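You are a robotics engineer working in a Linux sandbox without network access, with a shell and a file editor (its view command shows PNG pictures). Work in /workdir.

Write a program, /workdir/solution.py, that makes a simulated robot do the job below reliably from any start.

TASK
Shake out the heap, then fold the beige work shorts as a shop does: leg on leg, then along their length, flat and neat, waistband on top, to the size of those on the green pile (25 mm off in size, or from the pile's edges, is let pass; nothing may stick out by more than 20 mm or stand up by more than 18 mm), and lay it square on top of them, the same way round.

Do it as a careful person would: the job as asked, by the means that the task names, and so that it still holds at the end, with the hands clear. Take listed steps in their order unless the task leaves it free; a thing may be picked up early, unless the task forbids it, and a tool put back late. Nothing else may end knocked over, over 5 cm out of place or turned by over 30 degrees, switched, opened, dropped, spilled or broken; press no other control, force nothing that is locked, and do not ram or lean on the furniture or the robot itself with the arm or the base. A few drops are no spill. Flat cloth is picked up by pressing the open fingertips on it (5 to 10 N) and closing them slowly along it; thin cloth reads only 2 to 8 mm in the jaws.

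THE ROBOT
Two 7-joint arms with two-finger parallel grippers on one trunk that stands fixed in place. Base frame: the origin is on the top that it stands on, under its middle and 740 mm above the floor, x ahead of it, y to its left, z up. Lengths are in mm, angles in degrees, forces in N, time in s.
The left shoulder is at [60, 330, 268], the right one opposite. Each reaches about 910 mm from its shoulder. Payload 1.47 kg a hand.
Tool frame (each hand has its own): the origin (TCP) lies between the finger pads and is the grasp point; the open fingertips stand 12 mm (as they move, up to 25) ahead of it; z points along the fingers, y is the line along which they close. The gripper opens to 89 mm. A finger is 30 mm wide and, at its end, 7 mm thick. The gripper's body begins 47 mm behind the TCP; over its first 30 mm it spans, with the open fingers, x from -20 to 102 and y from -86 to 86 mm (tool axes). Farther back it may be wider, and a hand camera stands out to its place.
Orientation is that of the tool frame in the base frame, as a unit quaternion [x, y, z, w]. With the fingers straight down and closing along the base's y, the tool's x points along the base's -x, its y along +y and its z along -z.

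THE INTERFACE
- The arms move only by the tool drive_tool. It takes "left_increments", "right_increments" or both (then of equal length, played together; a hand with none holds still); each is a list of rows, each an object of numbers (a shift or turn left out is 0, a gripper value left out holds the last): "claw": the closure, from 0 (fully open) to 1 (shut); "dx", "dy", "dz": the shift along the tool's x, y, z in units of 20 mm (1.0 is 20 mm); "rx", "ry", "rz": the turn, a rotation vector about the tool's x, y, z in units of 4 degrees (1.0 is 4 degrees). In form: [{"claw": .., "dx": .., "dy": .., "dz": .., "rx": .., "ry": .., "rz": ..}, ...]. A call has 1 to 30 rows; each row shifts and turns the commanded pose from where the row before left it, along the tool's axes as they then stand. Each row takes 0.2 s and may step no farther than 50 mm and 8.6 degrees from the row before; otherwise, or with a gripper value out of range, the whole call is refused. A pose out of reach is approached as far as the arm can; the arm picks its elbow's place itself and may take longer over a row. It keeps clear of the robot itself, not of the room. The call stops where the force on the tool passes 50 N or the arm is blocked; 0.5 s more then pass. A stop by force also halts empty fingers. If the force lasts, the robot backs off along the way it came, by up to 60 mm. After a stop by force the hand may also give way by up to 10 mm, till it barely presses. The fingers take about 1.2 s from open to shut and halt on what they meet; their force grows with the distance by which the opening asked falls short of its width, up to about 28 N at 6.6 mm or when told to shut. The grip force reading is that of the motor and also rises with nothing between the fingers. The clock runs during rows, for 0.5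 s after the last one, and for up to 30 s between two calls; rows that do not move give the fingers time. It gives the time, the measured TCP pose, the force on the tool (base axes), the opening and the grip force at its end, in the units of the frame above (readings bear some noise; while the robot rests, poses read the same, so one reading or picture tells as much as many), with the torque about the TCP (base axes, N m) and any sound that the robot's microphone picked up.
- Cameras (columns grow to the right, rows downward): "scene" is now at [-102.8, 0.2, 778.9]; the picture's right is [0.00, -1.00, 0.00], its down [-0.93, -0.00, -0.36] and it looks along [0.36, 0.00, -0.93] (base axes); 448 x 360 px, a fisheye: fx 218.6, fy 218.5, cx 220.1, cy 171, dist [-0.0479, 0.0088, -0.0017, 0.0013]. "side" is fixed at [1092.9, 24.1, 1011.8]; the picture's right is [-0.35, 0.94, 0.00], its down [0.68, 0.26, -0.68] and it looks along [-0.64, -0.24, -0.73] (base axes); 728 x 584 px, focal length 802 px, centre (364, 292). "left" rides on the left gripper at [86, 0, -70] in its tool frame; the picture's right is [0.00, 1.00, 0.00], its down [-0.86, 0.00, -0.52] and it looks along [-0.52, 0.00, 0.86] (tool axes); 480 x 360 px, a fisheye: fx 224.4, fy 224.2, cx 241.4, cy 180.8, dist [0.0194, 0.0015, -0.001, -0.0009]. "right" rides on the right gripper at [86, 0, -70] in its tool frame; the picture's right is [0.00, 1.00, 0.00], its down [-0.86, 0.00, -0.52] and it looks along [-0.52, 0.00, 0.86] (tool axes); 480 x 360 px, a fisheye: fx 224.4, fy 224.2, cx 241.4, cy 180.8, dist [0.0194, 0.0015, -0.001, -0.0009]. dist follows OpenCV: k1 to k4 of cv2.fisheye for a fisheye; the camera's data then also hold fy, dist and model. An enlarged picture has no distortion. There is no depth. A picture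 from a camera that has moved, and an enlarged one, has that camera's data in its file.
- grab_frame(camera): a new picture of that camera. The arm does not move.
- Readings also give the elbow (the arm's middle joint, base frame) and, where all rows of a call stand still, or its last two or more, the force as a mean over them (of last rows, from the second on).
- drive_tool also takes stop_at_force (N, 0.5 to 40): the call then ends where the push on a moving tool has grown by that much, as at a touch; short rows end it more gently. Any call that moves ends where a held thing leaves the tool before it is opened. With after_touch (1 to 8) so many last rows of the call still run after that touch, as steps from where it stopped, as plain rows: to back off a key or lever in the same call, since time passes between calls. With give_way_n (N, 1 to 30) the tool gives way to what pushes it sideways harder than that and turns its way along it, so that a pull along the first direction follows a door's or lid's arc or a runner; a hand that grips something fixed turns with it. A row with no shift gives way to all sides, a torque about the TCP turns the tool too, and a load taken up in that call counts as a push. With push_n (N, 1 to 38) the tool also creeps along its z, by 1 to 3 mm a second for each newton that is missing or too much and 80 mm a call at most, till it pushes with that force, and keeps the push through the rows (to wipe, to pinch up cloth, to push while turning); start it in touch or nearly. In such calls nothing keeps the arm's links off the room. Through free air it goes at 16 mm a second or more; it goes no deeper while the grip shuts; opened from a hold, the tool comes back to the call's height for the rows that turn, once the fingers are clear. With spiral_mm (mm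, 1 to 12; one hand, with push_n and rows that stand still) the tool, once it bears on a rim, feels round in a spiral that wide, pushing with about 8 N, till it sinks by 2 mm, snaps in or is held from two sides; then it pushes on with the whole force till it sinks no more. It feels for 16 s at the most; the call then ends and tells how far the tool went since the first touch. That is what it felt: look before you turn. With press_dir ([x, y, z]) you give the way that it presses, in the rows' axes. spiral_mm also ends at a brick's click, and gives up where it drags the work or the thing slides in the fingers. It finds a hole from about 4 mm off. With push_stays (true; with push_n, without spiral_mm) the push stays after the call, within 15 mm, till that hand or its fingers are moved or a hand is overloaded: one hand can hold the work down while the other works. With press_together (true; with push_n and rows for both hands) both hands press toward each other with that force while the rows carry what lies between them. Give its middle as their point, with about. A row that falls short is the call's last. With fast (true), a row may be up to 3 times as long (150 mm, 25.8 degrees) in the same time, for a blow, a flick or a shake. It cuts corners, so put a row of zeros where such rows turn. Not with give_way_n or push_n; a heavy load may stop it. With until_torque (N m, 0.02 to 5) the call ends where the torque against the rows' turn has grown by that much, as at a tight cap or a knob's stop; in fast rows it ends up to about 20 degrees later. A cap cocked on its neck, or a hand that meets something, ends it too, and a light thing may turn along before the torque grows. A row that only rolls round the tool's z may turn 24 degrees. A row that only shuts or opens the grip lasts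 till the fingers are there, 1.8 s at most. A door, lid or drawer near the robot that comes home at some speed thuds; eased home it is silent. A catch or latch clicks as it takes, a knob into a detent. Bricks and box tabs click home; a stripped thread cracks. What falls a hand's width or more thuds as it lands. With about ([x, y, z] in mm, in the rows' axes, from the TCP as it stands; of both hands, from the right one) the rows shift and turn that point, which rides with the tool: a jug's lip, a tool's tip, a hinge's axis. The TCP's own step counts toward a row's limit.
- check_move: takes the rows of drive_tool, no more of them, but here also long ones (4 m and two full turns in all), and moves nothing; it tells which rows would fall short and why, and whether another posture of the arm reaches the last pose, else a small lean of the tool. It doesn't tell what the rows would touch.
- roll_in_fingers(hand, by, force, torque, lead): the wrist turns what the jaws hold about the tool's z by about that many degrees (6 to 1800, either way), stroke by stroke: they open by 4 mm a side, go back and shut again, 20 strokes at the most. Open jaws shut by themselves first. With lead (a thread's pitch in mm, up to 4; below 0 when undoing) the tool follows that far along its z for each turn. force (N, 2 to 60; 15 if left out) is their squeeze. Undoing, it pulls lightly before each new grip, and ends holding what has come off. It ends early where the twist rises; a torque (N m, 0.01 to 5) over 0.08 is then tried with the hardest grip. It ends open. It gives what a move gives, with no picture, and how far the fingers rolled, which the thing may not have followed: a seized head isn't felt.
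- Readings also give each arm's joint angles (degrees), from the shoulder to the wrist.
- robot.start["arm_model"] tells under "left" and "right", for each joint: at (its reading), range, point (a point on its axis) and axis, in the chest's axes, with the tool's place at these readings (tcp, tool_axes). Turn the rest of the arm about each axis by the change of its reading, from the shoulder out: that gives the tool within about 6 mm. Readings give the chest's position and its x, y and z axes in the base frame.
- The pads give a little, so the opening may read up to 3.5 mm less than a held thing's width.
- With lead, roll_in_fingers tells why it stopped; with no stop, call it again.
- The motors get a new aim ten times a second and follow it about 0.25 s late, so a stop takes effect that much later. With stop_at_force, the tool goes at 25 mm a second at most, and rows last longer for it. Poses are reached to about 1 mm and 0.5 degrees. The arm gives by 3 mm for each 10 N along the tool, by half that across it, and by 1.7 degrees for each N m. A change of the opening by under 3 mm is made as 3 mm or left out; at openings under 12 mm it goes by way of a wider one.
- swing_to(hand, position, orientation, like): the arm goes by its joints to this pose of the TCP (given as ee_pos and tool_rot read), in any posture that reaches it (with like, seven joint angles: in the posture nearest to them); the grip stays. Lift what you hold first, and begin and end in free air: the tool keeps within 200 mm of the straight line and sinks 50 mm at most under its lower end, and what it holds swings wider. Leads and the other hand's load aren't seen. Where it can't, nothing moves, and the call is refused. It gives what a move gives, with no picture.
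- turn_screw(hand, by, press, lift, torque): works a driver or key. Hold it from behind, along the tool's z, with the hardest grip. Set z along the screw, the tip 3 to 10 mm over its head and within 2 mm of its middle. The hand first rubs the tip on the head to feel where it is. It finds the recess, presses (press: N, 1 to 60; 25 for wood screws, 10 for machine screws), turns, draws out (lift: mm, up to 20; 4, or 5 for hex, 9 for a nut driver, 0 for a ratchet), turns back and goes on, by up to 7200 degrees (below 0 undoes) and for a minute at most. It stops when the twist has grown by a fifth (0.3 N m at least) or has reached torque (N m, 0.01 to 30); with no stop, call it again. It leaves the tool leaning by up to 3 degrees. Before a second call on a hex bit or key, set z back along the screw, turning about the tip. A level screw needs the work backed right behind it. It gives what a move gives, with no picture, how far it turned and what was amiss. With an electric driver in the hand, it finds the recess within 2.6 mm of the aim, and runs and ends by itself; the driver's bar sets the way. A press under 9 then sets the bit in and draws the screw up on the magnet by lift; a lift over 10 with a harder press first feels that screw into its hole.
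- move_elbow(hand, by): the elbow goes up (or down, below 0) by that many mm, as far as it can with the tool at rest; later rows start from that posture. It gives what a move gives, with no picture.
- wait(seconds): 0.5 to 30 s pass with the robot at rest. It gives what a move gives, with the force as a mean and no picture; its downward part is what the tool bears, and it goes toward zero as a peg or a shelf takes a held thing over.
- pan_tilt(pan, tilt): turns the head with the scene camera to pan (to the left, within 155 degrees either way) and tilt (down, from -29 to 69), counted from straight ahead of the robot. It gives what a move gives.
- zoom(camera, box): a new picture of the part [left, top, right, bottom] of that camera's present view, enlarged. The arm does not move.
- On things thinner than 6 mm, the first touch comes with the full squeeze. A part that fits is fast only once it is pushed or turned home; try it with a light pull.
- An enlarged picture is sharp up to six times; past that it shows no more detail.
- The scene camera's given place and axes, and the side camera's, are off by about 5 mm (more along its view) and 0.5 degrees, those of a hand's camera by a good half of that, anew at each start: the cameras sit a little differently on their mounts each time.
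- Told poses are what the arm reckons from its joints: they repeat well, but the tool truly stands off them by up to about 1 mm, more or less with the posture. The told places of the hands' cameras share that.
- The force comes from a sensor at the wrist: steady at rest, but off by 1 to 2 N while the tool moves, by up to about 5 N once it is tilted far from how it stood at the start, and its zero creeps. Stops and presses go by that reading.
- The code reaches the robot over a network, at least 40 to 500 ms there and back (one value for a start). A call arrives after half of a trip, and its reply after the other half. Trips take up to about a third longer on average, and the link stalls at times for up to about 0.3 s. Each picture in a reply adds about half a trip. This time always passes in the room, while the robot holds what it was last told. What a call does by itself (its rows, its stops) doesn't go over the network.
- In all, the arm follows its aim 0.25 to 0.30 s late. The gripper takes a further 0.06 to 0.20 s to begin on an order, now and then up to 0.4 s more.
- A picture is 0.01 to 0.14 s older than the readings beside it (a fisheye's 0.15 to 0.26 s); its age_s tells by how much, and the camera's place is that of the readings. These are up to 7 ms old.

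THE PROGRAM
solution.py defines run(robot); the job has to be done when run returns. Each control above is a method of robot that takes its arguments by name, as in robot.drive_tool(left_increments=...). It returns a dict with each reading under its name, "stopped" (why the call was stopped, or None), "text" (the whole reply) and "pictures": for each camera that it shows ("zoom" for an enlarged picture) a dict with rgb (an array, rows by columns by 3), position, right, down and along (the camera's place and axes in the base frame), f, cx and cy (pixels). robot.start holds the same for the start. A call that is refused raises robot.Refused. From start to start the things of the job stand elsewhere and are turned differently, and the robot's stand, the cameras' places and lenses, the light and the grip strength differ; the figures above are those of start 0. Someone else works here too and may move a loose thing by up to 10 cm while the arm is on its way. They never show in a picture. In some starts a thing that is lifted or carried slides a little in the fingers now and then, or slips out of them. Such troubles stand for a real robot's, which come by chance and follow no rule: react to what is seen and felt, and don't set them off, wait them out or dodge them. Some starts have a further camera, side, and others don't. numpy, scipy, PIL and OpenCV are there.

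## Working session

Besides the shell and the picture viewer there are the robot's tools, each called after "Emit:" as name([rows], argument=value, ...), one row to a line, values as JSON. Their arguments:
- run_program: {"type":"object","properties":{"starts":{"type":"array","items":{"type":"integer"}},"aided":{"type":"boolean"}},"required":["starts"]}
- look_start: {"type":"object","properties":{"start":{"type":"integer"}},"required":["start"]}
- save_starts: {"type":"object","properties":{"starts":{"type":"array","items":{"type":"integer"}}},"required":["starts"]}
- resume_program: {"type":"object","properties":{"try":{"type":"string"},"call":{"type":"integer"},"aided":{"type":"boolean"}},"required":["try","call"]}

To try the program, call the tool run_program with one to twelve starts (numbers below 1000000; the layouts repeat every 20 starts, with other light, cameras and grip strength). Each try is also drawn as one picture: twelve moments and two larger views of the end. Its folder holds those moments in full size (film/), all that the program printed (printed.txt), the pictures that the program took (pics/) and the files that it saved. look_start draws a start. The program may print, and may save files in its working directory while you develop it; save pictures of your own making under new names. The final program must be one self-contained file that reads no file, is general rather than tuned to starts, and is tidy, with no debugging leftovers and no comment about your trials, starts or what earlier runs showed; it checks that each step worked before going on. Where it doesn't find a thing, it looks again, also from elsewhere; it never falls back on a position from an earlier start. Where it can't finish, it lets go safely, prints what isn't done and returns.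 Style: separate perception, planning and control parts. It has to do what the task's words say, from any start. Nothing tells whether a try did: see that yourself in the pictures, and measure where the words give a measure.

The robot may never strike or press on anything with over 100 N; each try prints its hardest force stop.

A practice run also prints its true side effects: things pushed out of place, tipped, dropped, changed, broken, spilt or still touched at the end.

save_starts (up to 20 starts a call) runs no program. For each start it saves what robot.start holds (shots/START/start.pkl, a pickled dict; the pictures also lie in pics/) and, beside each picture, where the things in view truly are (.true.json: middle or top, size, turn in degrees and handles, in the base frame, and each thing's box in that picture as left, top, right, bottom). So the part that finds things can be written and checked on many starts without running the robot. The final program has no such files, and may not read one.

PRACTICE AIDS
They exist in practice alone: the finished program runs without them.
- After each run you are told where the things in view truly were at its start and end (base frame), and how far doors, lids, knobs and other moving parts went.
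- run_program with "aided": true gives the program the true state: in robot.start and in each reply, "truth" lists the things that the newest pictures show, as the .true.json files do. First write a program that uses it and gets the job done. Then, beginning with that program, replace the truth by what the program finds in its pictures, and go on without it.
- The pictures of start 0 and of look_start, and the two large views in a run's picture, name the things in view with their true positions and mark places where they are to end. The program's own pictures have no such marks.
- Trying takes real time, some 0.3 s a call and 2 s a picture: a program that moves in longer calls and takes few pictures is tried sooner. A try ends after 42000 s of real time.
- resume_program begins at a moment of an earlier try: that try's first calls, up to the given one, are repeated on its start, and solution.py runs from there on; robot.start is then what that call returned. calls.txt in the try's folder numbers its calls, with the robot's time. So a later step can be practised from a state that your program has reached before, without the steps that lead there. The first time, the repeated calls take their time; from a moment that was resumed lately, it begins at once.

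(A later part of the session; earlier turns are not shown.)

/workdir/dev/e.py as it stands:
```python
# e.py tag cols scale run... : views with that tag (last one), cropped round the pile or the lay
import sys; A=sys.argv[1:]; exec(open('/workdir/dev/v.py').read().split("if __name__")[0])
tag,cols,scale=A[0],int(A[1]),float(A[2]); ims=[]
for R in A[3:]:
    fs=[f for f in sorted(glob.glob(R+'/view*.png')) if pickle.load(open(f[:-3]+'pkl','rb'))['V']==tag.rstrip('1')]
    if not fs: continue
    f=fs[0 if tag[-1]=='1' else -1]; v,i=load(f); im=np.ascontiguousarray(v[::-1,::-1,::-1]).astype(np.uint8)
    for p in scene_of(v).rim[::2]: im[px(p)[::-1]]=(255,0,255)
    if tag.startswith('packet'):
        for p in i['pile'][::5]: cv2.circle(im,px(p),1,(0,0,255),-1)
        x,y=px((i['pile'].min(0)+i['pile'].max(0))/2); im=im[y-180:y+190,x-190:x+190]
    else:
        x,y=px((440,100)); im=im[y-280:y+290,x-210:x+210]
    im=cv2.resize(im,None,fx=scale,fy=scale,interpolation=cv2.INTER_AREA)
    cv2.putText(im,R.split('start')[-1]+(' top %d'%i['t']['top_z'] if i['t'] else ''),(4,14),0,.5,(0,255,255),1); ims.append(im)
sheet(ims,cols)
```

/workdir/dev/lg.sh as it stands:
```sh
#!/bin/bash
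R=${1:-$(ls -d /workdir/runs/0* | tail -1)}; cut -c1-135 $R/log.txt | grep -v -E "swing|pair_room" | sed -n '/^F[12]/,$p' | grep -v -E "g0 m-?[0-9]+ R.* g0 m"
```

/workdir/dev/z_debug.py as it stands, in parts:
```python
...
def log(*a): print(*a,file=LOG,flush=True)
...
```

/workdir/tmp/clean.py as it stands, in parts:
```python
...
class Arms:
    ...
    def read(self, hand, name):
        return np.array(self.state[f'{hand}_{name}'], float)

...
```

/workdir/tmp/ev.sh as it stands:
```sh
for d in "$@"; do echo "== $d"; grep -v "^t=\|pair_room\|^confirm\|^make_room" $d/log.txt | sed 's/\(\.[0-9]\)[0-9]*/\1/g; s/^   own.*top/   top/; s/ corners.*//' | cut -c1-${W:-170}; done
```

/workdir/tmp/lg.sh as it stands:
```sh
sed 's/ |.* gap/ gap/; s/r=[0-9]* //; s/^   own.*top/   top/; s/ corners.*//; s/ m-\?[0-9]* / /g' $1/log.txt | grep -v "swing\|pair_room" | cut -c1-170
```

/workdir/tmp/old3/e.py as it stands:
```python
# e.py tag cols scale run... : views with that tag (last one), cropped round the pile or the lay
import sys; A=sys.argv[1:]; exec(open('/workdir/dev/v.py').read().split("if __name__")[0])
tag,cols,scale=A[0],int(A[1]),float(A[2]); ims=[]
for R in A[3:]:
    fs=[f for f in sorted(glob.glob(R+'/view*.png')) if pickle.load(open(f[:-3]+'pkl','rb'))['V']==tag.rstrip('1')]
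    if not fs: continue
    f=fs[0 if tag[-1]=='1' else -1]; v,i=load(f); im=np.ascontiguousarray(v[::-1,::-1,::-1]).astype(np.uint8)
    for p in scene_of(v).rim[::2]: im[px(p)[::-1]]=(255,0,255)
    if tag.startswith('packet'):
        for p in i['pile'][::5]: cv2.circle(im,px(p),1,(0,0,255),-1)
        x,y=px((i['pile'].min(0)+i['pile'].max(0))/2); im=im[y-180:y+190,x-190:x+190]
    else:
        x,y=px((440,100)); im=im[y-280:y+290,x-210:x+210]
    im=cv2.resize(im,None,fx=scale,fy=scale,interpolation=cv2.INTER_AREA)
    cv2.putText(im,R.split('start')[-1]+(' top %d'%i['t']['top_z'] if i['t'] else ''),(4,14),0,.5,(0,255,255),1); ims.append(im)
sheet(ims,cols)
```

```bash
cd /workdir; sh tmp/ev.sh runs/051_start{120,123,135,138,139} | grep -v "^   top\|^half right\|^F1\|^first"
```

```text
== runs/051_start120
VIEW 1 survey t=8 B[ 298 -196] w12 a95 -[ 360 -297] w2 a100 -[ 499 -282] w22 a115 -[ 549 -166] w15 a114 -[ 522 -118] w5 a99 h[487 -92] w3 a122 A[340 -54] w2 a128 -[ 288 -
pile [317.5 335.3] 1.0 [ -0.6  -0.8 273.9 303. ]
trail right facing 0
VIEW 2 survey t=64 -[569 146] w0 a129 h[538 248] w3 a93 -[444 239] w0 a107 A[307 -50] w26 a101
far ends [-56.5 -70.1 -52.8  18.1]
second [307.  -49.5] 301.7
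MISS [('left', Bite(opening=32.0, inset=11.0, sweep=0.0, tilt=0.0, thickness=1.0), array(0.))]
span 357.9
VIEW 3 survey t=139 B[ 200 -199] w29 a133 -[660 -52] w3 a102 A[201 165] w14 a86
lay [200.6 165.4] [ 200.2 -198.8] 364.1 [200.5 -26.7] 0.4 8.9 516.2
FLAT t=139
pile [317.7 335.7] 1.0 [ -0.7  -0.6 274.  302.6]
VIEW 4 half t=184
F2 [array([432.5, -27. ]), array([430.5, 232. ])]
span 222.5
VIEW 5 packet t=235
errors near right far left strayed [ 0.1  0.7 -0.6  0.7  0. ] 0.7
STEREO 1 t=322 top 62.0
relief known 0.7 flat 49 rise 41.1
STEREO 2 t=351 top 60.0
relief known 0.7 flat 48 rise 9.0
VIEW 6 packet t=354
errors near right far left strayed [-1.8  6.1  7.   1.9  0. ] 8.7
DONE t=354
== runs/051_start123
VIEW 1 survey t=8 B[ 275 -257] w11 a98 -[ 348 -384] w3 a121 -[ 471 -359] w12 a119 -[ 530 -239] w10 a119 -[ 505 -189] w1 a98 A[ 324 -116] w2 a130 -[ 269 -173] w12 a118
pile [252.6 257.4] 2.5 [ -0.5  -0.7 277.5 306.5]
VIEW 2 survey t=62 -[ 199 -170] w9 a96 -[ 292 -228] w0 a110 -[ 412 -244] w2 a127 -[ 446 -202] w1 a104 -[ 433 -152] w3 a135 h[ 471 -104] w3 a121 A[431  17] w0 a126 -[359  
trail right facing 0
VIEW 3 survey t=118 -[ 316 -199] w15 a96 -[539  39] w1 a124 h[411 211] w2 a133 -[313 144] w6 a89 A[ 307 -120] w27 a107
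far ends [-60.6 -27.5 -53.4 -26.9  12.1]
second [ 306.8 -120.1] 237.5
span 340.2
VIEW 4 survey t=184 B[ 232 -228] w20 a125 -[563 220] w0 a134 A[236 130] w16 a89
lay [236.1 130.2] [ 231.5 -227.5] 357.8 [233.8 -54.7] -0.7 7.8 510.5
FLAT t=184
pile [252.2 257. ] 2.5 [ -0.6  -0.8 277.7 306.6]
VIEW 5 half t=248
F2 [array([465.9, -48. ]), array([469. , 198.5])]
span 206.5
VIEW 6 packet t=297
errors near right far left strayed [ -4.1   0.4   5.6 -10.1   0. ] 10.5
STEREO 1 t=392 top 63.0
relief known 0.8 flat 55 rise 34.0
STEREO 2 t=430 top 60.0
relief known 0.8 flat 56 rise 36.5
STEREO 3 t=456 top 60.0
relief known 0.8 flat 56 rise 35.7
STEREO 4 t=480 top 60.0
relief known 0.8 flat 56 rise 36.2
STEREO 5 t=505 top 60.0
relief known 0.8 flat 55 rise 36.8
VIEW 7 packet t=510
errors near right far left strayed [-4.1  0.3 10.5 -9.6  0. ] 14.6
FLAW the folded shorts stand up by 37 mm
VIEW 8 survey t=520 -[254 305] w29 a127 -[276 282] w14 a96 -[515 589] w0 a134 -[289 574] w1 a112 -[236 490] w26 a117
OUT OF BUDGET
== runs/051_start135
VIEW 1 survey t=8 B[ 208 -232] w8 a93 -[ 295 -330] w0 a126 -[ 414 -280] w17 a121 -[ 450 -156] w1 a118 -[ 415 -112] w2 a99 -[372 -96] w3 a128 A[222 -85] w1 a123 -[ 184 -15
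pile [256.2 325.6] 8.0 [ -0.6  -1.2 273.6 301.9]
VIEW 2 survey t=63 -[ 203 -209] w3 a91 -[ 307 -233] w1 a117 -[ 431 -210] w1 a118 -[ 447 -160] w2 a107 -[ 430 -135] w13 a129 A[400  28] w1 a125 -[331  41] w9 a105 B[292  2
MISS [('right', Bite(opening=32.0, inset=11.0, sweep=0.0, tilt=0.0, thickness=1.0), array(0.))]
trail right facing 0
VIEW 3 survey t=135 -[505 248] w1 a133 h[425 264] w1 a98 A[288 -86] w24 a102
far ends [-76.9 -58.1  14.1]
second [287.7 -86.1] 273.1
span 344.8
VIEW 4 survey t=200 B[ 208 -203] w26 a125 A[207 152] w17 a93
lay [206.5 152.4] [ 208.  -203.5] 355.8 [207.4 -35.5] 0.7 5.6 510.8
FLAT t=200
pile [256.4 325.7] 8.0 [ -0.6  -1.8 273.4 301.5]
VIEW 5 half t=264
F2 [array([439.4, -38. ]), array([436.1, 224. ])]
span 234.8
VIEW 6 packet t=326
errors near right far left strayed [-14.4  -5.2  -3.3  -4.4   0. ] 14.4
STEREO 1 t=423 top 64.0
relief known 0.5 flat 48 rise 13.0
VIEW 7 packet t=429
errors near right far left strayed [-14.8  -4.3   1.4  -4.3   0. ] 16.1
DONE t=429
== runs/051_start138
VIEW 1 survey t=8 -[ 298 -392] w4 a117 -[ 422 -397] w9 a120 -[ 507 -291] w8 a118 -[ 495 -235] w1 a93 A[ 337 -122] w2 a131 -[ 268 -166] w12 a117 B[ 254 -249] w8 a99
pile [269.8 280.1] 5.5 [ -0.8  -1.3 273.5 301.9]
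VIEW 2 survey t=55 -[ 177 -151] w14 a98 -[ 258 -227] w0 a109 -[ 376 -261] w1 a129 -[ 416 -224] w2 a107 -[ 409 -172] w4 a133 h[ 457 -129] w2 a106 A[430  -1] w1 a124 -[363 
trail right facing 0
VIEW 3 survey t=107 -[ 304 -195] w16 a105 -[426 217] w10 a144 -[370 204] w1 a116 -[332 167] w1 a98 A[ 308 -109] w32 a107
far ends [-45.9 -54.1 -45.3 -34.1  14.6]
second [ 307.5 -108.6] 246.0
span 339.2
VIEW 4 survey t=171 B[ 209 -200] w30 a124 A[216 158] w27 a87
lay [215.7 157.6] [ 209.1 -199.7] 357.2 [212.3 -27. ] -1.0 8.6 515.6
FLAT t=171
pile [269.6 279.9] 5.5 [ -0.7  -1.1 273.5 301.8]
VIEW 5 half t=237
F2 [array([444.5, -19.2]), array([448.9, 223.2])]
span 233.0
VIEW 6 packet t=295
errors near right far left strayed [ 7.4 -4.1  4.5 -0.6  0. ] 7.3
STEREO 1 t=389 top 64.0
relief known 0.8 flat 46 rise 15.5
STEREO 2 t=416 top 62.0
relief known 0.8 flat 46 rise 12.0
VIEW 7 packet t=420
errors near right far left strayed [ 6.2 -0.9  7.4 -0.3  0. ] 7.4
DONE t=420
== runs/051_start139
VIEW 1 survey t=8 B[ 227 -261] w7 a87 -[ 336 -326] w0 a129 -[ 439 -239] w20 a116 -[ 436 -113] w0 a119 -[387 -82] w2 a103 h[341 -79] w4 a125 A[ 193 -118] w1 a121 -[ 177 -1
pile [263.1 264.2] 5.5 [ -0.5  -1.3 278.1 306.5]
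VIEW 2 survey t=53 -[ 226 -217] w1 a91 -[ 341 -223] w1 a113 -[ 457 -175] w4 a120 -[ 461 -122] w5 a110 -[458 -75] w3 a121 A[384  58] w1 a126 -[313  58] w12 a112 B[281  39]
trail right facing 0
VIEW 3 survey t=102 -[543 -59] w0 a131 -[560   3] w1 a120 -[524  57] w1 a107 -[484 133] w0 a127 -[438 210] w12 a122 -[382 207] w3 a113 -[333 185] w3 a90 -[330 -17] w1 a12
far ends [-13.5 -19.5 -24.6 -46.5 -56.4 -44.3 -37.5   0.4  15.8]
second [288.8 -83.3] 276.1
span 354.5
VIEW 4 survey t=160 B[ 222 -228] w26 a121 A[225 136] w21 a83
lay [225.1 136. ] [ 222.4 -227.6] 363.5 [223.7 -49.8] -0.9 9.0 513.2
FLAT t=160
pile [262.9 264.2] 5.5 [ -0.7  -1.2 278.2 306.7]
VIEW 5 half t=215
F2 [array([455.8, -43. ]), array([459.8, 201. ])]
span 215.3
VIEW 6 packet t=262
errors near right far left strayed [-0.8 -8.  -1.5 -7.7  0. ] 7.9
STEREO 1 t=352 top 64.0
relief known 0.7 flat 53 rise 41.0
STEREO 2 t=389 top 63.0
relief known 0.8 flat 52 rise 40.4
STEREO 3 t=423 top 62.0
relief known 0.7 flat 54 rise 15.8
STEREO 4 t=453 top 61.0
relief known 0.7 flat 53 rise 38.9
STEREO 5 t=485 top 61.0
relief known 0.7 flat 54 rise 40.0
VIEW 7 packet t=488
errors near right far left strayed [-3.  -4.8  2.  -8.   0. ] 7.9
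FLAW the folded shorts stand up by 40 mm
VIEW 8 survey t=496 -[289 277] w36 a103 -[544 331] w0 a120 -[505 619] w0 a84 -[288 577] w2 a112 -[236 479] w50 a121
OUT OF BUDGET
```

```bash
cd /workdir; sh tmp/ev.sh runs/051_start137 | grep -v "^   top"; python3 dev/e.py packet 5 0.8 runs/051_start{120,123,135,138,139}; cp tmp/m.png tmp/m1.png; python3 dev/e.py packet1 5 0.8 runs/051_start{120,123,135,138,139}; python3 -c "
import cv2,numpy as np
cv2.imwrite('tmp/m.png',np.vstack([cv2.imread('tmp/m.png'),cv2.imread('tmp/m1.png')]))"
```

```text
== runs/051_start137
VIEW 1 survey t=7 B[ 225 -188] w10 a93 -[ 302 -297] w0 a125 -[ 426 -264] w18 a114 -[ 477 -147] w1 a117 -[447 -99] w1 a103 h[409 -76] w2 a126 A[261 -44] w0 a124 -[ 212 -10
pile [233.7 300.2] 2.5 [ -0.7  -1.4 273.1 301.7]
first right [ 236.1 -187.9] 92.6 2.6 ease -23.3 19.8
VIEW 2 survey t=52 -[ 209 -140] w3 a129 -[ 218 -201] w3 a94 -[ 324 -226] w1 a119 -[ 447 -190] w1 a116 -[ 458 -137] w2 a102 -[ 439 -112] w12 a127 A[387  46] w0 a124 -[315 
first right [282.7  25.4] 7.8 -82.1 ease 35.0 35.0
trail right facing 0
VIEW 3 survey t=92 -[545 -22] w0 a132 -[539  64] w0 a128 h[435 253] w0 a89 -[324 177] w2 a90 A[324 -59] w11 a105
far ends [-16.6 -34.  -55.9 -35.9   9.3]
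draw_out [323.  -70.1]
VIEW 4 survey t=116 -[545 -18] w0 a130 h[439 244] w1 a87 -[322 181] w2 a87 A[265 -64] w20 a72
far ends [-16.7 -65.6 -36.9  15.2]
second [264.7 -63.8] 301.2
span 315.1
trail right facing 90
VIEW 5 survey t=174 A[254 -50] w28 a99 -[564 248] w0 a94
far ends [ 12.8 -67.4]
second [254. -50.] 296.8
span 320.2
trail right facing 180
VIEW 6 survey t=228 h[397 183] w0 a92 -[316  88] w3 a109
far ends [-44.2 -21. ]
trail right facing 30
VIEW 7 survey t=258 A[304 -97] w30 a112 -[529 -50] w2 a106 -[540  -7] w1 a106 h[536 260] w0 a91
far ends [  0.2  -5.4  -5.5 -68.1]
second [304.3 -97.1] 234.7
span 320.9
trail left averted 180
VIEW 8 survey t=316 -[ 536 -203] w5 a91 -[ 527 -159] w2 a119 -[ 511 -112] w1 a95 -[538 -64] w0 a124
far ends [-35.5 -30.6 -14.7 -15.2]
trail left averted 250
VIEW 9 survey t=340 h[ 530 -268] w0 a118 -[ 541 -235] w1 a107 -[457 -21] w0 a119 -[415  43] w50 a125
far ends [-55.2 -45.4 -12.1  -7. ]
trail left averted 0
VIEW 10 survey t=371 -[ 270 -151] w1 a112 -[ 295 -204] w2 a107 h[ 396 -215] w12 a127 -[516 -96] w4 a108
far ends [ -9.2 -20.4 -28.4 -11.1]
trail left averted 150
VIEW 11 survey t=399 -[ 354 -257] w0 a124 -[ 533 -286] w2 a124 -[502 -30] w34 a125
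far ends [-41.3 -60.2   3.2]
second [502.  -30.3] 317.2
span 316.5
trail right averted 180
VIEW 12 survey t=455 h[454   2] w1 a95 -[333 -60] w4 a95 A[226 -60] w0 a76
far ends [-5.7  3.3  5.4]
second [226.3 -60. ] 301.9
span 313.2
trail right averted 250
VIEW 13 survey t=506 -[480 -38] w1 a129 A[464 -10] w10 a104 -[313 -74] w1 a106 -[ 310 -112] w13 a117
OUT OF BUDGET
```

View /workdir/tmp/m.png

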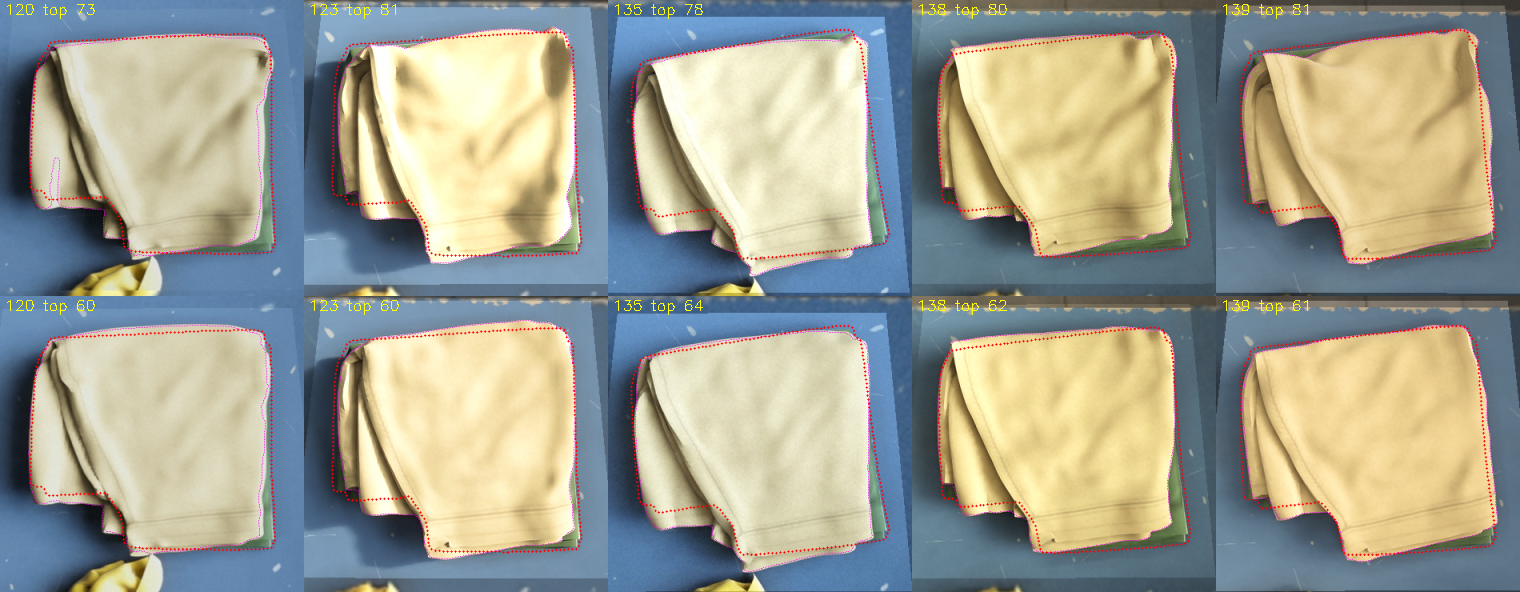

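```bash
cd /workdir; for s in 120 123 135 137 138 139; do grep "^t=" runs/051_start$s/log.txt | tail -1 | cut -c1-30; done; ls -la --time-style=full-iso runs/051_start123/log.txt; for s in 120 123 135 137 138 139; do echo == $s; grep -B2 "^span" runs/051_start$s/log.txt | sed 's/ |.* gap/ gap/; s/r=[0-9]* //; s/ m-\?[0-9]* / /g' | cut -c1-175 | head -19; done; python3 dev/v.py 4 0.5 runs/051_start137/view0[3-9].png runs/051_start137/view1[0-3].png
```

```text
t=358.0 r=2334 swing L[330, 47
t=520.5 r=2696 drive L[329, 47
t=433.7 r=2610 swing L[330, 47
t=506.3 r=3653 drive L[335, -9
t=424.9 r=2585 swing L[330, 47
t=496.3 r=2860 drive L[330, 47
-rw-r--r-- 1 agent agent 37698 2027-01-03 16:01:15.174886899 +0000 runs/051_start123/log.txt
== 120
t=110.6 drive L[416, 126, 560, 70, 6, -3] F[ 0.  -0.5 -1.7] w2.5 g24 R[417, -156, 560, 110, 5, 2] F[ 0.3  0.2 -1.1] w2.5 g22  gap 121
t=115.3 drive L[417, 212, 560, 70, 6, -4] F[ 0.3 -3.4 -1.3] w2.5 g25 R[416, -152, 560, 111, 5, 3] F[ 0.2  3.7 -0.9] w2.5 g22 stopped in row 11 (left hand): the force on the to
span 357.9636796621949
--
t=214.2 drive L[440, 207, 350, 0, 1, -25] F[ 0.3  0.1 -1.6] w5.6 g23 R[443, -10, 349, 0, 0, 6] F[ 0.5  0.3 -1.7] w2.8 g28  gap 71
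t=216.2 drive L[440, 233, 350, 1, 1, -25] F[ 0.3 -1.8 -1.6] w5.6 g23 R[442, -7, 349, 0, 0, 6] F[-0.1  2.2 -1.3] w2.8 g28 stopped in row 4 (left hand): the force on the tool ch
span 222.52290558313342
== 123
t=150.6 drive L[416, 64, 561, 70, 9, -6] F[ 0.3  0.1 -1.9] w1.6 g27 R[418, -158, 559, 110, 5, 2] F[ 0.2  0.2 -1.1] w2.9 g27  gap 67
t=157.2 drive L[415, 194, 560, 70, 9, -7] F[-0.1 -3.2 -1.7] w1.6 g27 R[417, -153, 559, 111, 5, 3] F[-0.4  3.7 -0.9] w2.9 g27 stopped in row 15 (left hand): the force on the to
span 340.23637925810203
--
t=275.1 drive L[479, 176, 350, 0, 1, -25] F[ 0.  -0.3 -1.5] w6.0 g14 R[476, -32, 349, -1, 0, 6] F[-0.1  0.5 -1.2] w3.6 g27  gap 63
t=277.1 drive L[479, 194, 350, 0, 1, -25] F[ 0.3 -1.9 -0.8] w6.0 g14 R[476, -30, 349, -1, 0, 6] F[-0.2  1.7 -0.6] w3.6 g27 stopped in row 4 (left hand): the force on the tool 
span 206.58262635209812
== 135
t=167.7 drive L[417, 115, 559, 70, 6, -4] F[ 0.3 -0.8 -1.9] w2.9 g19 R[417, -145, 560, 110, 6, 3] F[-0.2  0.6 -1.1] w2.9 g24  gap 100
t=173.0 drive L[418, 210, 559, 70, 7, -5] F[ 0.2 -4.  -1.2] w2.9 g18 R[416, -141, 559, 111, 5, 3] F[-0.5  3.9 -1.3] w2.9 g24 stopped in row 11 (left hand): the force on the to
span 344.88796571123976
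--
t=300.1 drive L[445, 200, 350, 0, 3, -25] F[ 0.  -1.  -1.5] w4.0 g24 R[451, -20, 349, 1, -1, 6] F[-0.1  0.7 -1.3] w2.3 g24  gap 76
t=302.9 drive L[445, 233, 350, 0, 3, -25] F[ 0.2 -2.4 -1.6] w4.0 g24 R[450, -18, 349, 1, -1, 6] F[-0.4  2.3 -1.1] w2.3 g24 stopped in row 5 (left hand): the force on the tool 
span 234.8912919911679
== 137
t=146.0 drive L[418, 123, 561, 70, 6, -3] F[-0.2  0.  -1.2] w2.7 g28 R[419, -154, 560, 110, 5, 2] F[ 0.   0.2 -1.2] w2.7 g27  gap 116
t=149.2 drive L[417, 171, 561, 70, 6, -4] F[ 0.  -3.4 -1.4] w2.7 g28 R[417, -150, 560, 111, 5, 3] F[ 0.   3.6 -1. ] w2.7 g28 stopped in row 6 (left hand): the force on the too
span 315.15147556865577
--
t=196.3 drive L[416, 128, 559, 70, 6, -3] F[ 0.3 -0.5 -1.2] w2.7 g28 R[420, -155, 559, 110, 4, 2] F[ 0.4  0.  -1.8] w2.3 g28  gap 121
t=199.4 drive L[415, 175, 559, 70, 6, -4] F[-0.3 -3.3 -0.9] w2.7 g28 R[418, -151, 559, 111, 4, 3] F[ 0.1  3.1 -1.1] w2.7 g28 stopped in row 7 (left hand): the force on the too
span 320.230691969621
--
t=288.3 swing L[416, 98, 559, 70, 8, -5] F[ 0.   0.1 -1.2] w2.7 g25 R[418, -128, 561, 110, 6, 4] F[-0.2  0.  -0.9] w2.3 g28  gap 70
t=293.7 drive L[417, 205, 559, 70, 8, -5] F[ 0.3 -3.2 -0.8] w2.7 g25 R[418, -123, 561, 110, 6, 4] F[ 0.   3.  -0.9] w2.3 g28 stopped in row 13 (left hand): the force on the to
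span 320.90248633424716
--
t=427.3 drive L[418, 135, 560, 70, 5, -2] F[ 0.4 -1.2 -0.2] w2.7 g25 R[418, -168, 560, -70, 4, 2] F[ 0.2  1.8 -1.7] w2.0 g28  gap 212
t=429.5 drive L[417, 159, 560, 69, 5, -3] F[-0.4 -4.6 -0.3] w2.7 g25 R[418, -163, 559, -70, 3, 2] F[ 0.6  5.3 -1.6] w2.0 g27 stopped in row 5 (left hand): the force on the too
span 316.5927163446821
--
t=476.9 drive L[416, 123, 560, 70, 6, -4] F[ 0.2  0.  -0.4] w3.1 g28 R[418, -152, 559, -70, 5, 2] F[ 0.3  0.3 -1.5] w2.0 g28  gap 186
t=479.9 drive L[416, 171, 560, 70, 6, -4] F[ 0.3 -3.6 -0.3] w3.1 g28 R[418, -148, 558, -70, 4, 3] F[ 0.3  4.1 -1.5] w2.0 g28 stopped in row 6 (left hand): the force on the too
span 313.26624958300164
== 138
t=139.2 drive L[417, 89, 560, 70, 7, -5] F[-0.2 -0.4 -1.3] w2.0 g28 R[418, -139, 559, 110, 5, 3] F[ 0.  -0.1 -1.3] w2.7 g28  gap 71
t=145.4 drive L[416, 212, 560, 70, 7, -5] F[-0.1 -4.  -1. ] w2.0 g28 R[416, -134, 559, 111, 5, 4] F[ 0.1  3.6 -1.3] w2.7 g28 stopped in row 14 (left hand): the force on the to
span 339.24403861420024
--
t=270.5 drive L[456, 202, 350, -1, 2, -25] F[ 0.2 -0.5 -1.2] w3.5 g27 R[456, -3, 350, -1, -1, 6] F[-0.1  0.5 -1.5] w8.2 g22  gap 61
t=273.6 drive L[457, 249, 349, -1, 2, -25] F[ 0.6 -2.1 -1.1] w3.5 g28 R[456, -1, 350, -1, -1, 6] F[-0.2  2.1 -1.4] w8.2 g22 stopped in row 6 (left hand): the force on the tool
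span 233.06416639129196
== 139
t=130.8 drive L[416, 90, 560, 70, 8, -6] F[ 0.2 -0.2 -1.3] w1.6 g28 R[419, -168, 559, 110, 3, 1] F[ 0.   0.  -1.4] w2.9 g24  gap 102
t=136.2 drive L[416, 197, 560, 70, 8, -6] F[ 0.1 -3.4 -1.5] w1.6 g28 R[418, -164, 559, 111, 3, 2] F[-0.5  3.1 -1.2] w2.9 g24 stopped in row 13 (left hand): the force on the to
span 354.50667033527844
--
t=239.7 drive L[468, 179, 349, -1, 2, -25] F[ 0.  -0.6 -1.5] w3.2 g28 R[468, -25, 348, -1, -1, 6] F[-0.3  0.4 -1.7] w3.5 g28  gap 60
t=241.9 drive L[469, 208, 349, -1, 3, -25] F[ 0.  -2.4 -1.8] w3.2 g28 R[467, -24, 349, -1, -1, 6] F[-0.7  2.1 -0.7] w3.8 g28 stopped in row 4 (left hand): the force on the too
span 215.37676353591468
```

View /workdir/tmp/m.png

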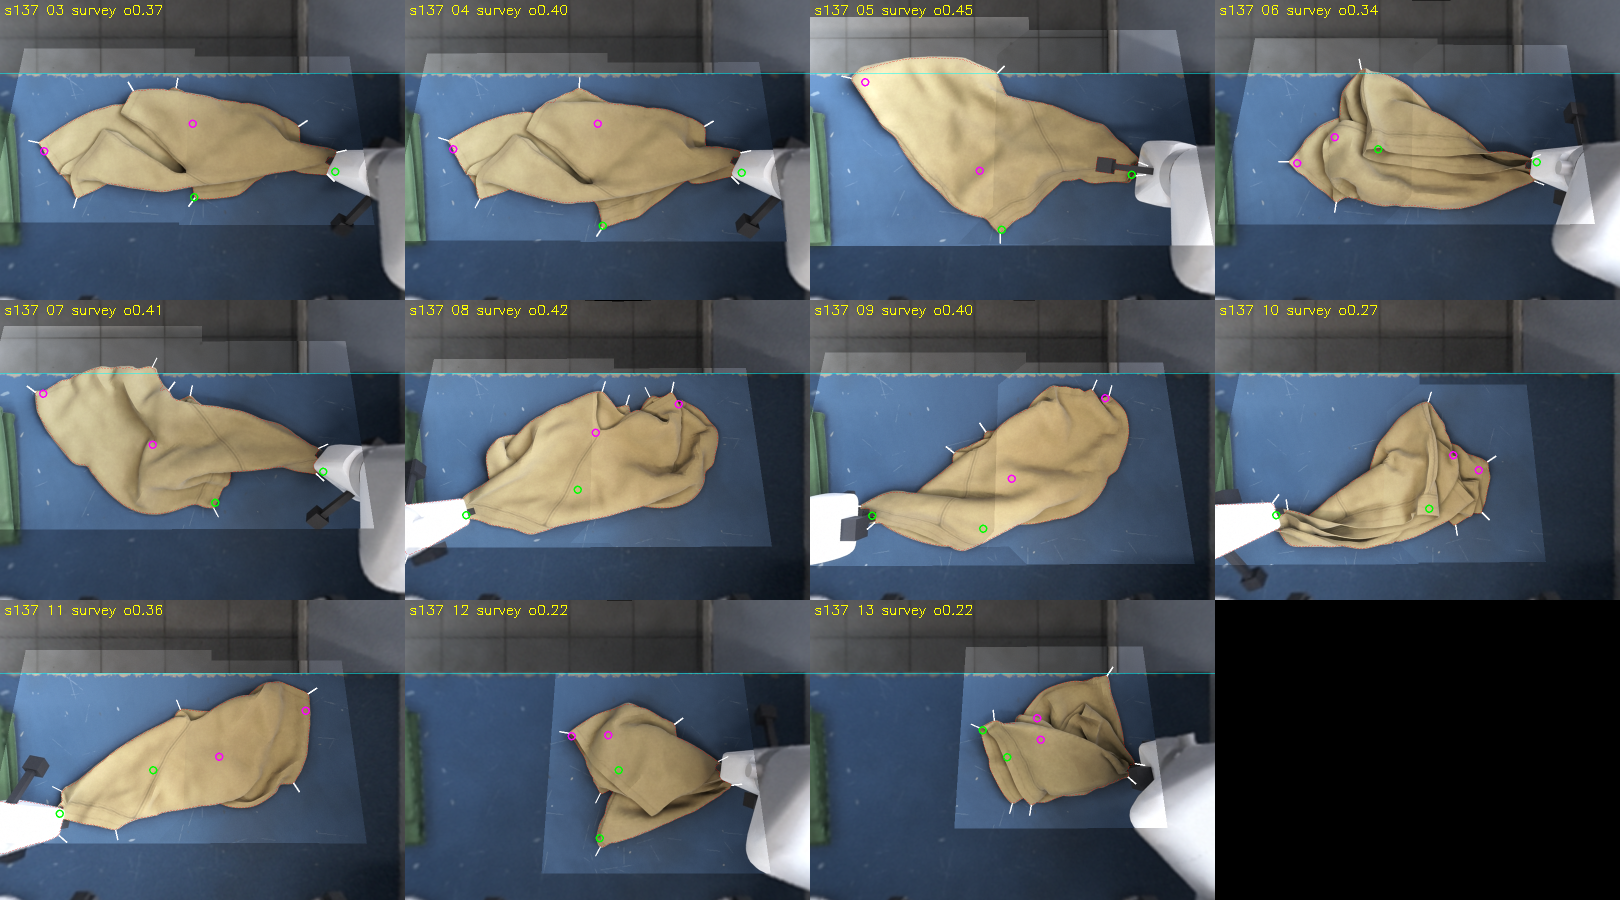

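```bash
cd /workdir; cat > tmp/t_sp.py <<'EOF'
import glob,re
rows=[]
for f in sorted(glob.glob('runs/0[2-5]*/log.txt')):
    L=open(f).read().splitlines(); sp=None; kind=''
    for l in L:
        if l.startswith('second'): kind='2nd'
        if l.startswith('F2'): kind='F2'
        if l.startswith('span') and kind!='F2':
            try: sp=float(l.split()[1])
            except: sp=None
        if l.startswith('trail') and sp: rows.append((sp,f[5:-8],kind,'rej')); sp=None
        if l.startswith('lay ') and sp:
            n=re.findall(r'-?\d+\.?\d*(?:e-?\d+)?',l); rows.append((sp,f[5:-8],kind,'waist %.0f lop %.0f hips %.0f'%(float(n[4]),float(n[-2]),float(n[-1])))); sp=None; kind='re'
for r in sorted(rows):
    if r[0]<346 or r[0]>368: print('%.0f'%r[0],*r[1:])
print(len(rows))
EOF
python3 tmp/t_sp.py; sh tmp/lg.sh runs/051_start137 | sed -n 1,52p; ls runs/051_start137/pics | head -50
```

```text
246 035_start71 2nd rej
261 031_start2 2nd rej
270 031_start19 2nd rej
278 037_start108 2nd rej
283 033_start55 2nd rej
285 031_start2 2nd rej
285 037_start107 2nd rej
291 034_start44 2nd waist 318 lop 23 hips 480
294 035_start62 2nd waist 0 lop 3 hips 394
297 034_start43 2nd waist 317 lop 69 hips 428
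298 037_start113 2nd rej
301 033_start35 2nd rej
306 037_start116 2nd rej
309 037_start114 2nd rej
313 051_start137 2nd rej
313 034_start40 2nd waist 353 lop 53 hips 463
315 037_start113 2nd rej
315 051_start137 2nd rej
316 037_start108 2nd rej
316 031_start19 2nd waist 330 lop 10 hips 467
317 051_start137 2nd rej
319 037_start107 2nd rej
320 051_start137 2nd rej
321 051_start137 2nd rej
322 037_start107 2nd rej
326 033_start38 2nd waist 314 lop 40 hips 341
326 033_start38 2nd waist 350 lop 53 hips 361
327 031_start15 2nd waist 339 lop 197 hips 308
328 037_start108 2nd waist 356 lop 7 hips 481
329 035_start64 2nd waist 344 lop 6 hips 511
329 037_start113 2nd waist 354 lop 9 hips 523
329 037_start116 2nd waist 373 lop 9 hips 519
334 034_start40 2nd waist 358 lop 25 hips 478
334 037_start107 2nd waist 360 lop 32 hips 478
334 034_start57 2nd waist 352 lop 6 hips 510
334 031_start1 2nd waist 349 lop 10 hips 513
336 033_start29 re rej
336 031_start12 2nd waist 371 lop 21 hips 507
336 031_start10 2nd waist 354 lop 5 hips 516
336 033_start38 re waist 341 lop 22 hips 376
337 034_start48 2nd waist 356 lop 6 hips 512
338 033_start29 2nd waist 367 lop 7 hips 343
338 031_start4 2nd waist 359 lop 6 hips 517
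338 034_start49 2nd waist 356 lop 7 hips 513
339 051_start138 2nd waist 357 lop 9 hips 516
340 051_start123 2nd waist 358 lop 8 hips 511
341 037_start114 2nd rej
341 034_start52 2nd waist 378 lop 9 hips 488
343 034_start52 2nd waist 466 lop 57 hips 345
343 034_start43 2nd waist 376 lop 14 hips 423
343 036_start88 2nd rej
343 033_start41 2nd waist 371 lop 14 hips 519
345 031_start15 2nd waist 348 lop 126 hips 321
345 051_start135 2nd waist 356 lop 6 hips 511
345 031_start11 2nd waist 338 lop 5 hips 509
345 031_start15 re waist 381 lop 190 hips 327
346 031_start0 2nd waist 352 lop 5 hips 514
346 035_start64 2nd waist 349 lop 48 hips 296
370 035_start71 2nd waist 370 lop 7 hips 517
371 033_start37 2nd waist 387 lop 52 hips 395
372 036_start93 2nd rej
372 033_start29 2nd waist 389 lop 45 hips 365
373 031_start15 re waist 383 lop 184 hips 312
374 035_start60 2nd waist 357 lop 20 hips 275
376 037_start106 2nd waist 401 lop 94 hips 498
387 033_start29 re waist 406 lop 46 hips 348
388 033_start37 re waist 342 lop 53 hips 408
389 034_start40 2nd waist 406 lop 23 hips 418
398 033_start55 2nd waist 420 lop 97 hips 195
398 034_start40 2nd waist 418 lop 104 hips 295
398 034_start42 2nd waist 422 lop 42 hips 427
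398 034_start45 2nd waist 445 lop 111 hips 279
398 034_start47 2nd waist 385 lop 67 hips 330
398 034_start52 2nd waist 391 lop 123 hips 380
398 035_start65 2nd waist 587 lop 85 hips 39
398 035_start70 2nd waist 392 lop 139 hips 296
405 037_start106 re rej
410 037_start107 2nd rej
423 031_start11 2nd rej
469 033_start21 2nd rej
515 033_start37 2nd rej
515 033_start21 2nd rej
127
t=7.4 drive L[330, 470, 400, 0, 0, 0] F[-0.1  0.   0. ] w88.9 g0 R[335, -100, 490, 0, 15, 0] F[-0.1  0.   0.2] w80.0 g0  gap 391
VIEW 1 survey t=7 B[ 225 -188] w10 a93 -[ 302 -297] w0 a125 -[ 426 -264] w18 a114 -[ 477 -147] w1 a117 -[447 -99] w1 a103 h[409 -76] w2 a126 A[261 -44] w0 a124 -[ 212 -10
   top 111.0
t=14.9 drive L[265, 445, 490, 0, 15, 0] F[ 0.  -0.2 -0.3] w80.0 g0 R[250, -335, 850, 0, 70, 0] F[-0.9 -0.3  0.3] w80.0 g0  gap 434
pile [233.7 300.2] 2.5 [ -0.7  -1.4 273.1 301.7]
first right [ 236.1 -187.9] 92.65948334807547 2.6594833480754896 ease -23.389959402408405 19.86962557238708
t=21.0 drive L[254, -173, 180, -87, 0, 0] F[-0.1  0.   0. ] w69.8 g0 R[250, -335, 850, 0, 70, 0] F[-0.9 -0.2  0.5] w80.0 g0  gap 40
confirm left [ 225.1 -188.4] [2.7 1.4] 25
t=23.9 drive L[254, -173, 180, -87, 0, 0] F[ 0.  -0.1  0.1] w32.0 g0 R[250, -335, 850, 0, 70, 0] F[-0.8 -0.2  0.4] w80.0 g0  gap 40
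t=25.3 drive L[239, -186, 40, -87, 0, 0] F[ 0.2 -0.3  0.6] w32.0 g0 R[250, -335, 850, 0, 70, 0] F[-0.8 -0.2  0.3] w80.0 g0  gap 72
t=34.3 drive L[241, -187, 29, -87, 0, 0] F[1.6 1.3 6.7] w3.1 g4 R[250, -335, 850, 0, 70, 0] F[-1.  -0.2  0.4] w80.0 g0  gap 78
t=35.1 drive L[240, -186, 32, -87, 0, 0] F[0.2 0.3 0.2] w3.1 g4 R[250, -335, 850, 0, 70, 0] F[-0.9 -0.2  0.3] w80.0 g0  gap 75
t=36.5 drive L[240, -186, 32, -87, 0, 0] F[0.1 0.3 0.2] w6.2 g0 R[250, -335, 850, 0, 70, 0] F[-0.9 -0.2  0.3] w80.0 g0  gap 76
t=37.9 drive L[240, -186, 32, -87, 0, 0] F[0.4 0.3 0.4] w2.3 g27 R[250, -335, 850, 0, 70, 0] F[-0.8 -0.2  0.3] w80.0 g0  gap 75
t=41.5 drive L[300, 30, 41, -169, 0, 0] F[ 0.  -1.   0.7] w2.0 g27 R[250, -335, 850, 0, 70, 0] F[-0.9 -0.3  0.5] w80.0 g0  gap 213
t=43.0 drive L[301, 30, 41, -169, 0, 0] F[-0.2  0.4  0.4] w40.2 g0 R[250, -335, 850, 0, 70, 0] F[-0.9 -0.2  0.4] w80.0 g0  gap 213
t=44.4 drive L[301, 29, 110, -169, 0, 0] F[-0.2  0.1 -0.1] w40.2 g0 R[250, -335, 850, 0, 70, 0] F[-0.9 -0.2  0.5] w80.0 g0  gap 179
t=45.2 drive L[300, 29, 150, -169, 0, 0] F[0.  0.3 0.3] w40.2 g0 R[250, -335, 850, 0, 70, 0] F[-0.9 -0.3  0.3] w80.0 g0  gap 168
t=51.9 drive L[330, 470, 400, 0, 0, 0] F[-0.1  0.2 -0.3] w40.2 g0 R[335, -100, 490, 0, 15, 0] F[-0.2  0.   0.3] w80.0 g0  gap 326
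VIEW 2 survey t=52 -[ 209 -140] w3 a129 -[ 218 -201] w3 a94 -[ 324 -226] w1 a119 -[ 447 -190] w1 a116 -[ 458 -137] w2 a102 -[ 439 -112] w12 a127 A[387  46] w0 a124 -[315 
   top 106.0
first right [282.7  25.4] 7.894388737510724 -82.10561126248928 ease 35.0 35.0
t=59.0 drive L[330, 470, 400, 0, 0, 0] F[ 0.1  0.  -0.1] w40.2 g0 R[283, 25, 180, 8, 0, 0] F[ 0.3 -0.1  0.2] w69.8 g0  gap 231
confirm right [281.2  36.3] [-0.4  0.3] 25
t=61.9 drive L[330, 470, 400, 0, 0, 0] F[0.2 0.2 0. ] w40.2 g0 R[283, 25, 180, 8, 0, 0] F[ 0.3 -0.2  0.2] w32.0 g0  gap 231
t=63.3 drive L[330, 470, 400, 0, 0, 0] F[0.1 0.2 0. ] w40.2 g0 R[282, 26, 40, 8, 0, 0] F[ 0.1 -0.4  0.1] w32.0 g0  gap 247
t=68.1 drive L[330, 470, 400, 0, 0, 0] F[-0.2  0.1  0.1] w40.2 g0 R[283, 26, 29, 8, 0, 0] F[-0.5 -1.8  7.5] w2.7 g28  gap 248
t=69.0 drive L[330, 470, 400, 0, 0, 0] F[0. 0. 0.] w40.2 g0 R[282, 26, 34, 8, 0, 0] F[ 0.9 -0.5  0.2] w2.7 g28  gap 247
trail right facing 0
t=71.4 drive L[330, 470, 400, 0, 0, 0] F[-0.3  0.2 -0.1] w40.2 g0 R[350, -28, 400, 8, 0, 0] F[ 0.   0.  -1.7] w2.7 g28  gap 294
t=77.5 drive L[330, 470, 400, 0, 0, 0] F[-0.2  0.2 -0.2] w40.2 g0 R[407, -93, 720, 172, 32, 30] F[-0.3 -0.4 -2.1] w2.7 g28  gap 377
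t=79.0 drive L[330, 470, 400, 0, 0, 0] F[ 0.2  0.1 -0.1] w40.2 g0 R[407, -91, 720, 172, 33, 30] F[-0.1 -0.3 -2.1] w2.7 g28  gap 376
t=81.8 drive L[330, 470, 400, 0, 0, 0] F[ 0.2  0.3 -0.3] w40.2 g0 R[441, 181, 700, 173, 37, 51] F[-0.7 -0.7 -2.1] w2.7 g28  gap 179
t=82.9 wait L[330, 470, 400, 0, 0, 0] F[0.4 0.5 0. ] w40.2 g0 R[441, 180, 701, 173, 37, 51] F[-0.7 -0.6 -2. ] w2.7 g28  gap 180
t=88.0 drive L[330, 470, 400, 0, 0, 0] F[ 0.1  0.2 -0.2] w40.2 g0 R[379, -343, 43, 154, 0, 0] F[0.2 0.6 0.3] w2.7 g28  gap 417
t=92.3 drive L[335, -100, 490, 0, 15, 0] F[0.3 0.2 0.1] w80.0 g0 R[379, -342, 44, 154, 0, 0] F[0.3 0.5 0.1] w2.7 g28  gap 167
VIEW 3 survey t=92 -[545 -22] w0 a132 -[539  64] w0 a128 h[435 253] w0 a89 -[324 177] w2 a90 A[324 -59] w11 a105
   top 58.0
far ends [-16.6 -34.  -55.9 -35.9   9.3]
draw_out [323.  -70.1]
t=98.6 drive L[322, -70, 180, -5, 0, 0] F[-0.2  0.2  0. ] w69.8 g0 R[379, -343, 44, 154, 0, 0] F[0.3 0.5 0.1] w2.7 g28  gap 129
confirm left [323.9 -59.2] [-1.4 -1.4] 25
t=101.6 drive L[322, -70, 180, -5, 0, 0] F[0.  0.1 0.1] w32.0 g0 R[379, -342, 44, 154, 0, 0] F[0.3 0.5 0.2] w2.7 g28  gap 129
t=103.2 drive L[321, -71, 39, -5, 0, 0] F[0.1 0.  0. ] w32.0 g0 R[379, -343, 44, 154, 0, 0] F[0.2 0.5 0.1] w2.7 g28  gap 102
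t=107.0 drive L[322, -74, 27, -5, 0, 0] F[ 0.4 -1.3  6.9] w6.6 g22 R[379, -342, 44, 154, 0, 0] F[0.2 0.5 0.3] w2.7 g28  gap 102
t=107.8 drive L[322, -71, 32, -5, 0, 0] F[0.4 0.  0.2] w6.2 g20 R[379, -342, 44, 154, 0, 0] F[0.2 0.6 0.2] w2.7 g28  gap 104
t=109.2 drive L[263, -65, 39, -5, 0, 0] F[ 1.   0.3 -0.3] w6.2 g20 R[379, -342, 44, 154, 0, 0] F[0.1 0.6 0.2] w2.7 g28  gap 109
t=110.6 drive L[263, -65, 39, -5, 0, 0] F[-0.1  0.5  0.4] w40.6 g0 R[379, -343, 44, 154, 0, 0] F[0.1 0.5 0.2] w2.7 g28  gap 109
t=112.0 drive L[262, -65, 109, -5, 0, 0] F[-0.2  0.6 -0.3] w40.6 g0 R[379, -342, 44, 154, 0, 0] F[0.1 0.4 0.3] w2.7 g28  gap 120
t=112.9 drive L[262, -65, 150, -5, 0, 0] F[0.3 0.1 0. ] w40.6 g0 R[379, -343, 44, 154, 0, 0] F[0.  0.5 0.1] w2.7 g28  gap 123
t=116.4 drive L[336, -100, 490, 0, 15, 0] F[0.2 0.2 0.3] w80.3 g0 R[379, -343, 44, 154, 0, 0] F[0.1 0.5 0.2] w2.7 g27  gap 169
VIEW 4 survey t=116 -[545 -18] w0 a130 h[439 244] w1 a87 -[322 181] w2 a87 A[265 -64] w20 a72
000_left.json
000_left.png
000_right.json
000_right.png
000_scene.json
000_scene.png
000_side.json
000_side.png
005_right.json
005_right.png
006_zoom.json
006_zoom.png
007_zoom.json
007_zoom.png
008_zoom.json
008_zoom.png
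009_zoom.json
009_zoom.png
010_zoom.json
010_zoom.png
011_zoom.json
011_zoom.png
012_zoom.json
012_zoom.png
013_zoom.json
013_zoom.png
014_zoom.json
014_zoom.png
019_left.json
019_left.png
020_zoom.json
020_zoom.png
024_left.json
024_left.png
025_zoom.json
025_zoom.png
043_right.json
043_right.png
044_zoom.json
044_zoom.png
046_zoom.json
046_zoom.png
047_zoom.json
047_zoom.png
048_zoom.json
048_zoom.png
049_zoom.json
049_zoom.png
050_zoom.json
050_zoom.png
```

```bash
cd /workdir; ls runs/051_start137/pics | grep png | sed -n 25,75p | tr '\n' ' '; cat dev/v.py; cat dev/mont.py
```

```text
050_zoom.png 051_zoom.png 052_zoom.png 053_zoom.png 054_zoom.png 058_right.png 059_zoom.png 076_left.png 077_zoom.png 079_zoom.png 080_zoom.png 081_zoom.png 082_zoom.png 083_zoom.png 084_zoom.png 087_left.png 088_zoom.png 102_left.png 103_zoom.png 104_zoom.png 105_zoom.png 107_zoom.png 108_zoom.png 109_zoom.png 112_left.png 113_zoom.png 140_left.png 141_zoom.png 142_zoom.png 143_zoom.png 144_zoom.png 147_left.png 148_zoom.png 172_left.png 173_zoom.png 174_zoom.png 175_zoom.png 176_zoom.png 188_left.png 189_zoom.png 190_zoom.png 191_zoom.png 193_zoom.png 194_zoom.png 195_zoom.png 198_left.png 199_zoom.png 224_right.png 225_zoom.png 226_zoom.png 227_zoom.png import sys,pickle,glob; sys.path.insert(0,'/workdir/dev')
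src=''.join(open('/workdir/dev/'+f).read() for f in ('a_head.py','b_see.py','c_arms.py','d_job.py')); exec(src)
def load(f):
    view=cv2.imread(f)[::-1,::-1,::-1].astype(np.float32); return view,pickle.load(open(f[:-4]+'.pkl','rb'))
def px(xy): return (int(round(1259-(xy[1]+500))),int(round(759-(xy[0]-40))))
def sheet(ims,cols,out='/workdir/tmp/m.png'):
    H=max(i.shape[0] for i in ims);W=max(i.shape[1] for i in ims); M=np.zeros(((len(ims)+cols-1)//cols*H,cols*W,3),np.uint8)
    for k,i in enumerate(ims): M[k//cols*H:k//cols*H+i.shape[0],k%cols*W:k%cols*W+i.shape[1]]=i
    cv2.imwrite(out,M)
def scene_of(view):
    global plan_view
    plan_view=lambda *a: view
    return Scene([])
def show(f,box=(120,720,-480,330),scale=.55,extra=None):
    view,info=load(f); im=np.ascontiguousarray(view[::-1,::-1,::-1]).astype(np.uint8); lab=f.split('/')[-2][4:].replace('start','s')+' '+f[-6:-4]
    try:
        sc=scene_of(view)
        for p in sc.rim[::3]: im[px(p)[::-1]]=(0,0,255)
        if extra: lab+=extra(sc,im,info)
        else:
            for c in sc.corners: cv2.line(im,px(c.tip),px(c.tip-20*c.inward),(255,255,255),2)
        cv2.line(im,px((sc.edge,700)),px((sc.edge,-480)),(255,255,0),1)
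    except Setback as e: lab+=str(e)
    if info and info.get('t'):
        for j,p in enumerate(info['t']['own_corners']): cv2.circle(im,px(p),7,(0,255,0) if j>1 else (255,0,255),2)
        lab+=' %s o%.2f'%(info.get('V',''),info['t']['lies_open'])
    a,b=px((box[1],box[3])),px((box[0],box[2])); im=cv2.resize(im[a[1]:b[1],a[0]:b[0]],None,fx=scale,fy=scale,interpolation=cv2.INTER_AREA)
    cv2.putText(im,lab,(4,14),0,.45,(0,255,255),1); return im
if __name__=='__main__':
    cols=int(sys.argv[1]); sheet([show(f,scale=float(sys.argv[2])) for f in sys.argv[3:]],cols)
import sys,cv2,numpy as np,os
# usage: mont.py out cols size files...
out,cols,size=sys.argv[1],int(sys.argv[2]),int(sys.argv[3]); fs=sys.argv[4:]
ims=[]
for f in fs:
    im=cv2.imread(f); s=size/max(im.shape[:2]); im=cv2.resize(im,None,fx=s,fy=s,interpolation=cv2.INTER_AREA if s<1 else cv2.INTER_CUBIC)
    p=f.split('/'); lab=(p[1][-9:]+' ' if len(p)>2 else '')+p[-1][:-4]
    cv2.putText(im,lab,(4,14),0,.45,(0,255,255),1); ims.append(im)
H=max(i.shape[0] for i in ims);W=max(i.shape[1] for i in ims)
rows=(len(ims)+cols-1)//cols
M=np.zeros((rows*H,cols*W,3),np.uint8)
for k,i in enumerate(ims): M[k//cols*H:k//cols*H+i.shape[0],k%cols*W:k%cols*W+i.shape[1]]=i
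cv2.imwrite(out,M)
```

```bash
cd /workdir; P=runs/051_start137/pics; python3 dev/mont.py tmp/m.png 4 400 $P/025_zoom.png $P/059_zoom.png $P/077_zoom.png $P/113_zoom.png $P/141_zoom.png $P/148_zoom.png $P/173_zoom.png $P/189_zoom.png
```

```text
(no output)
```

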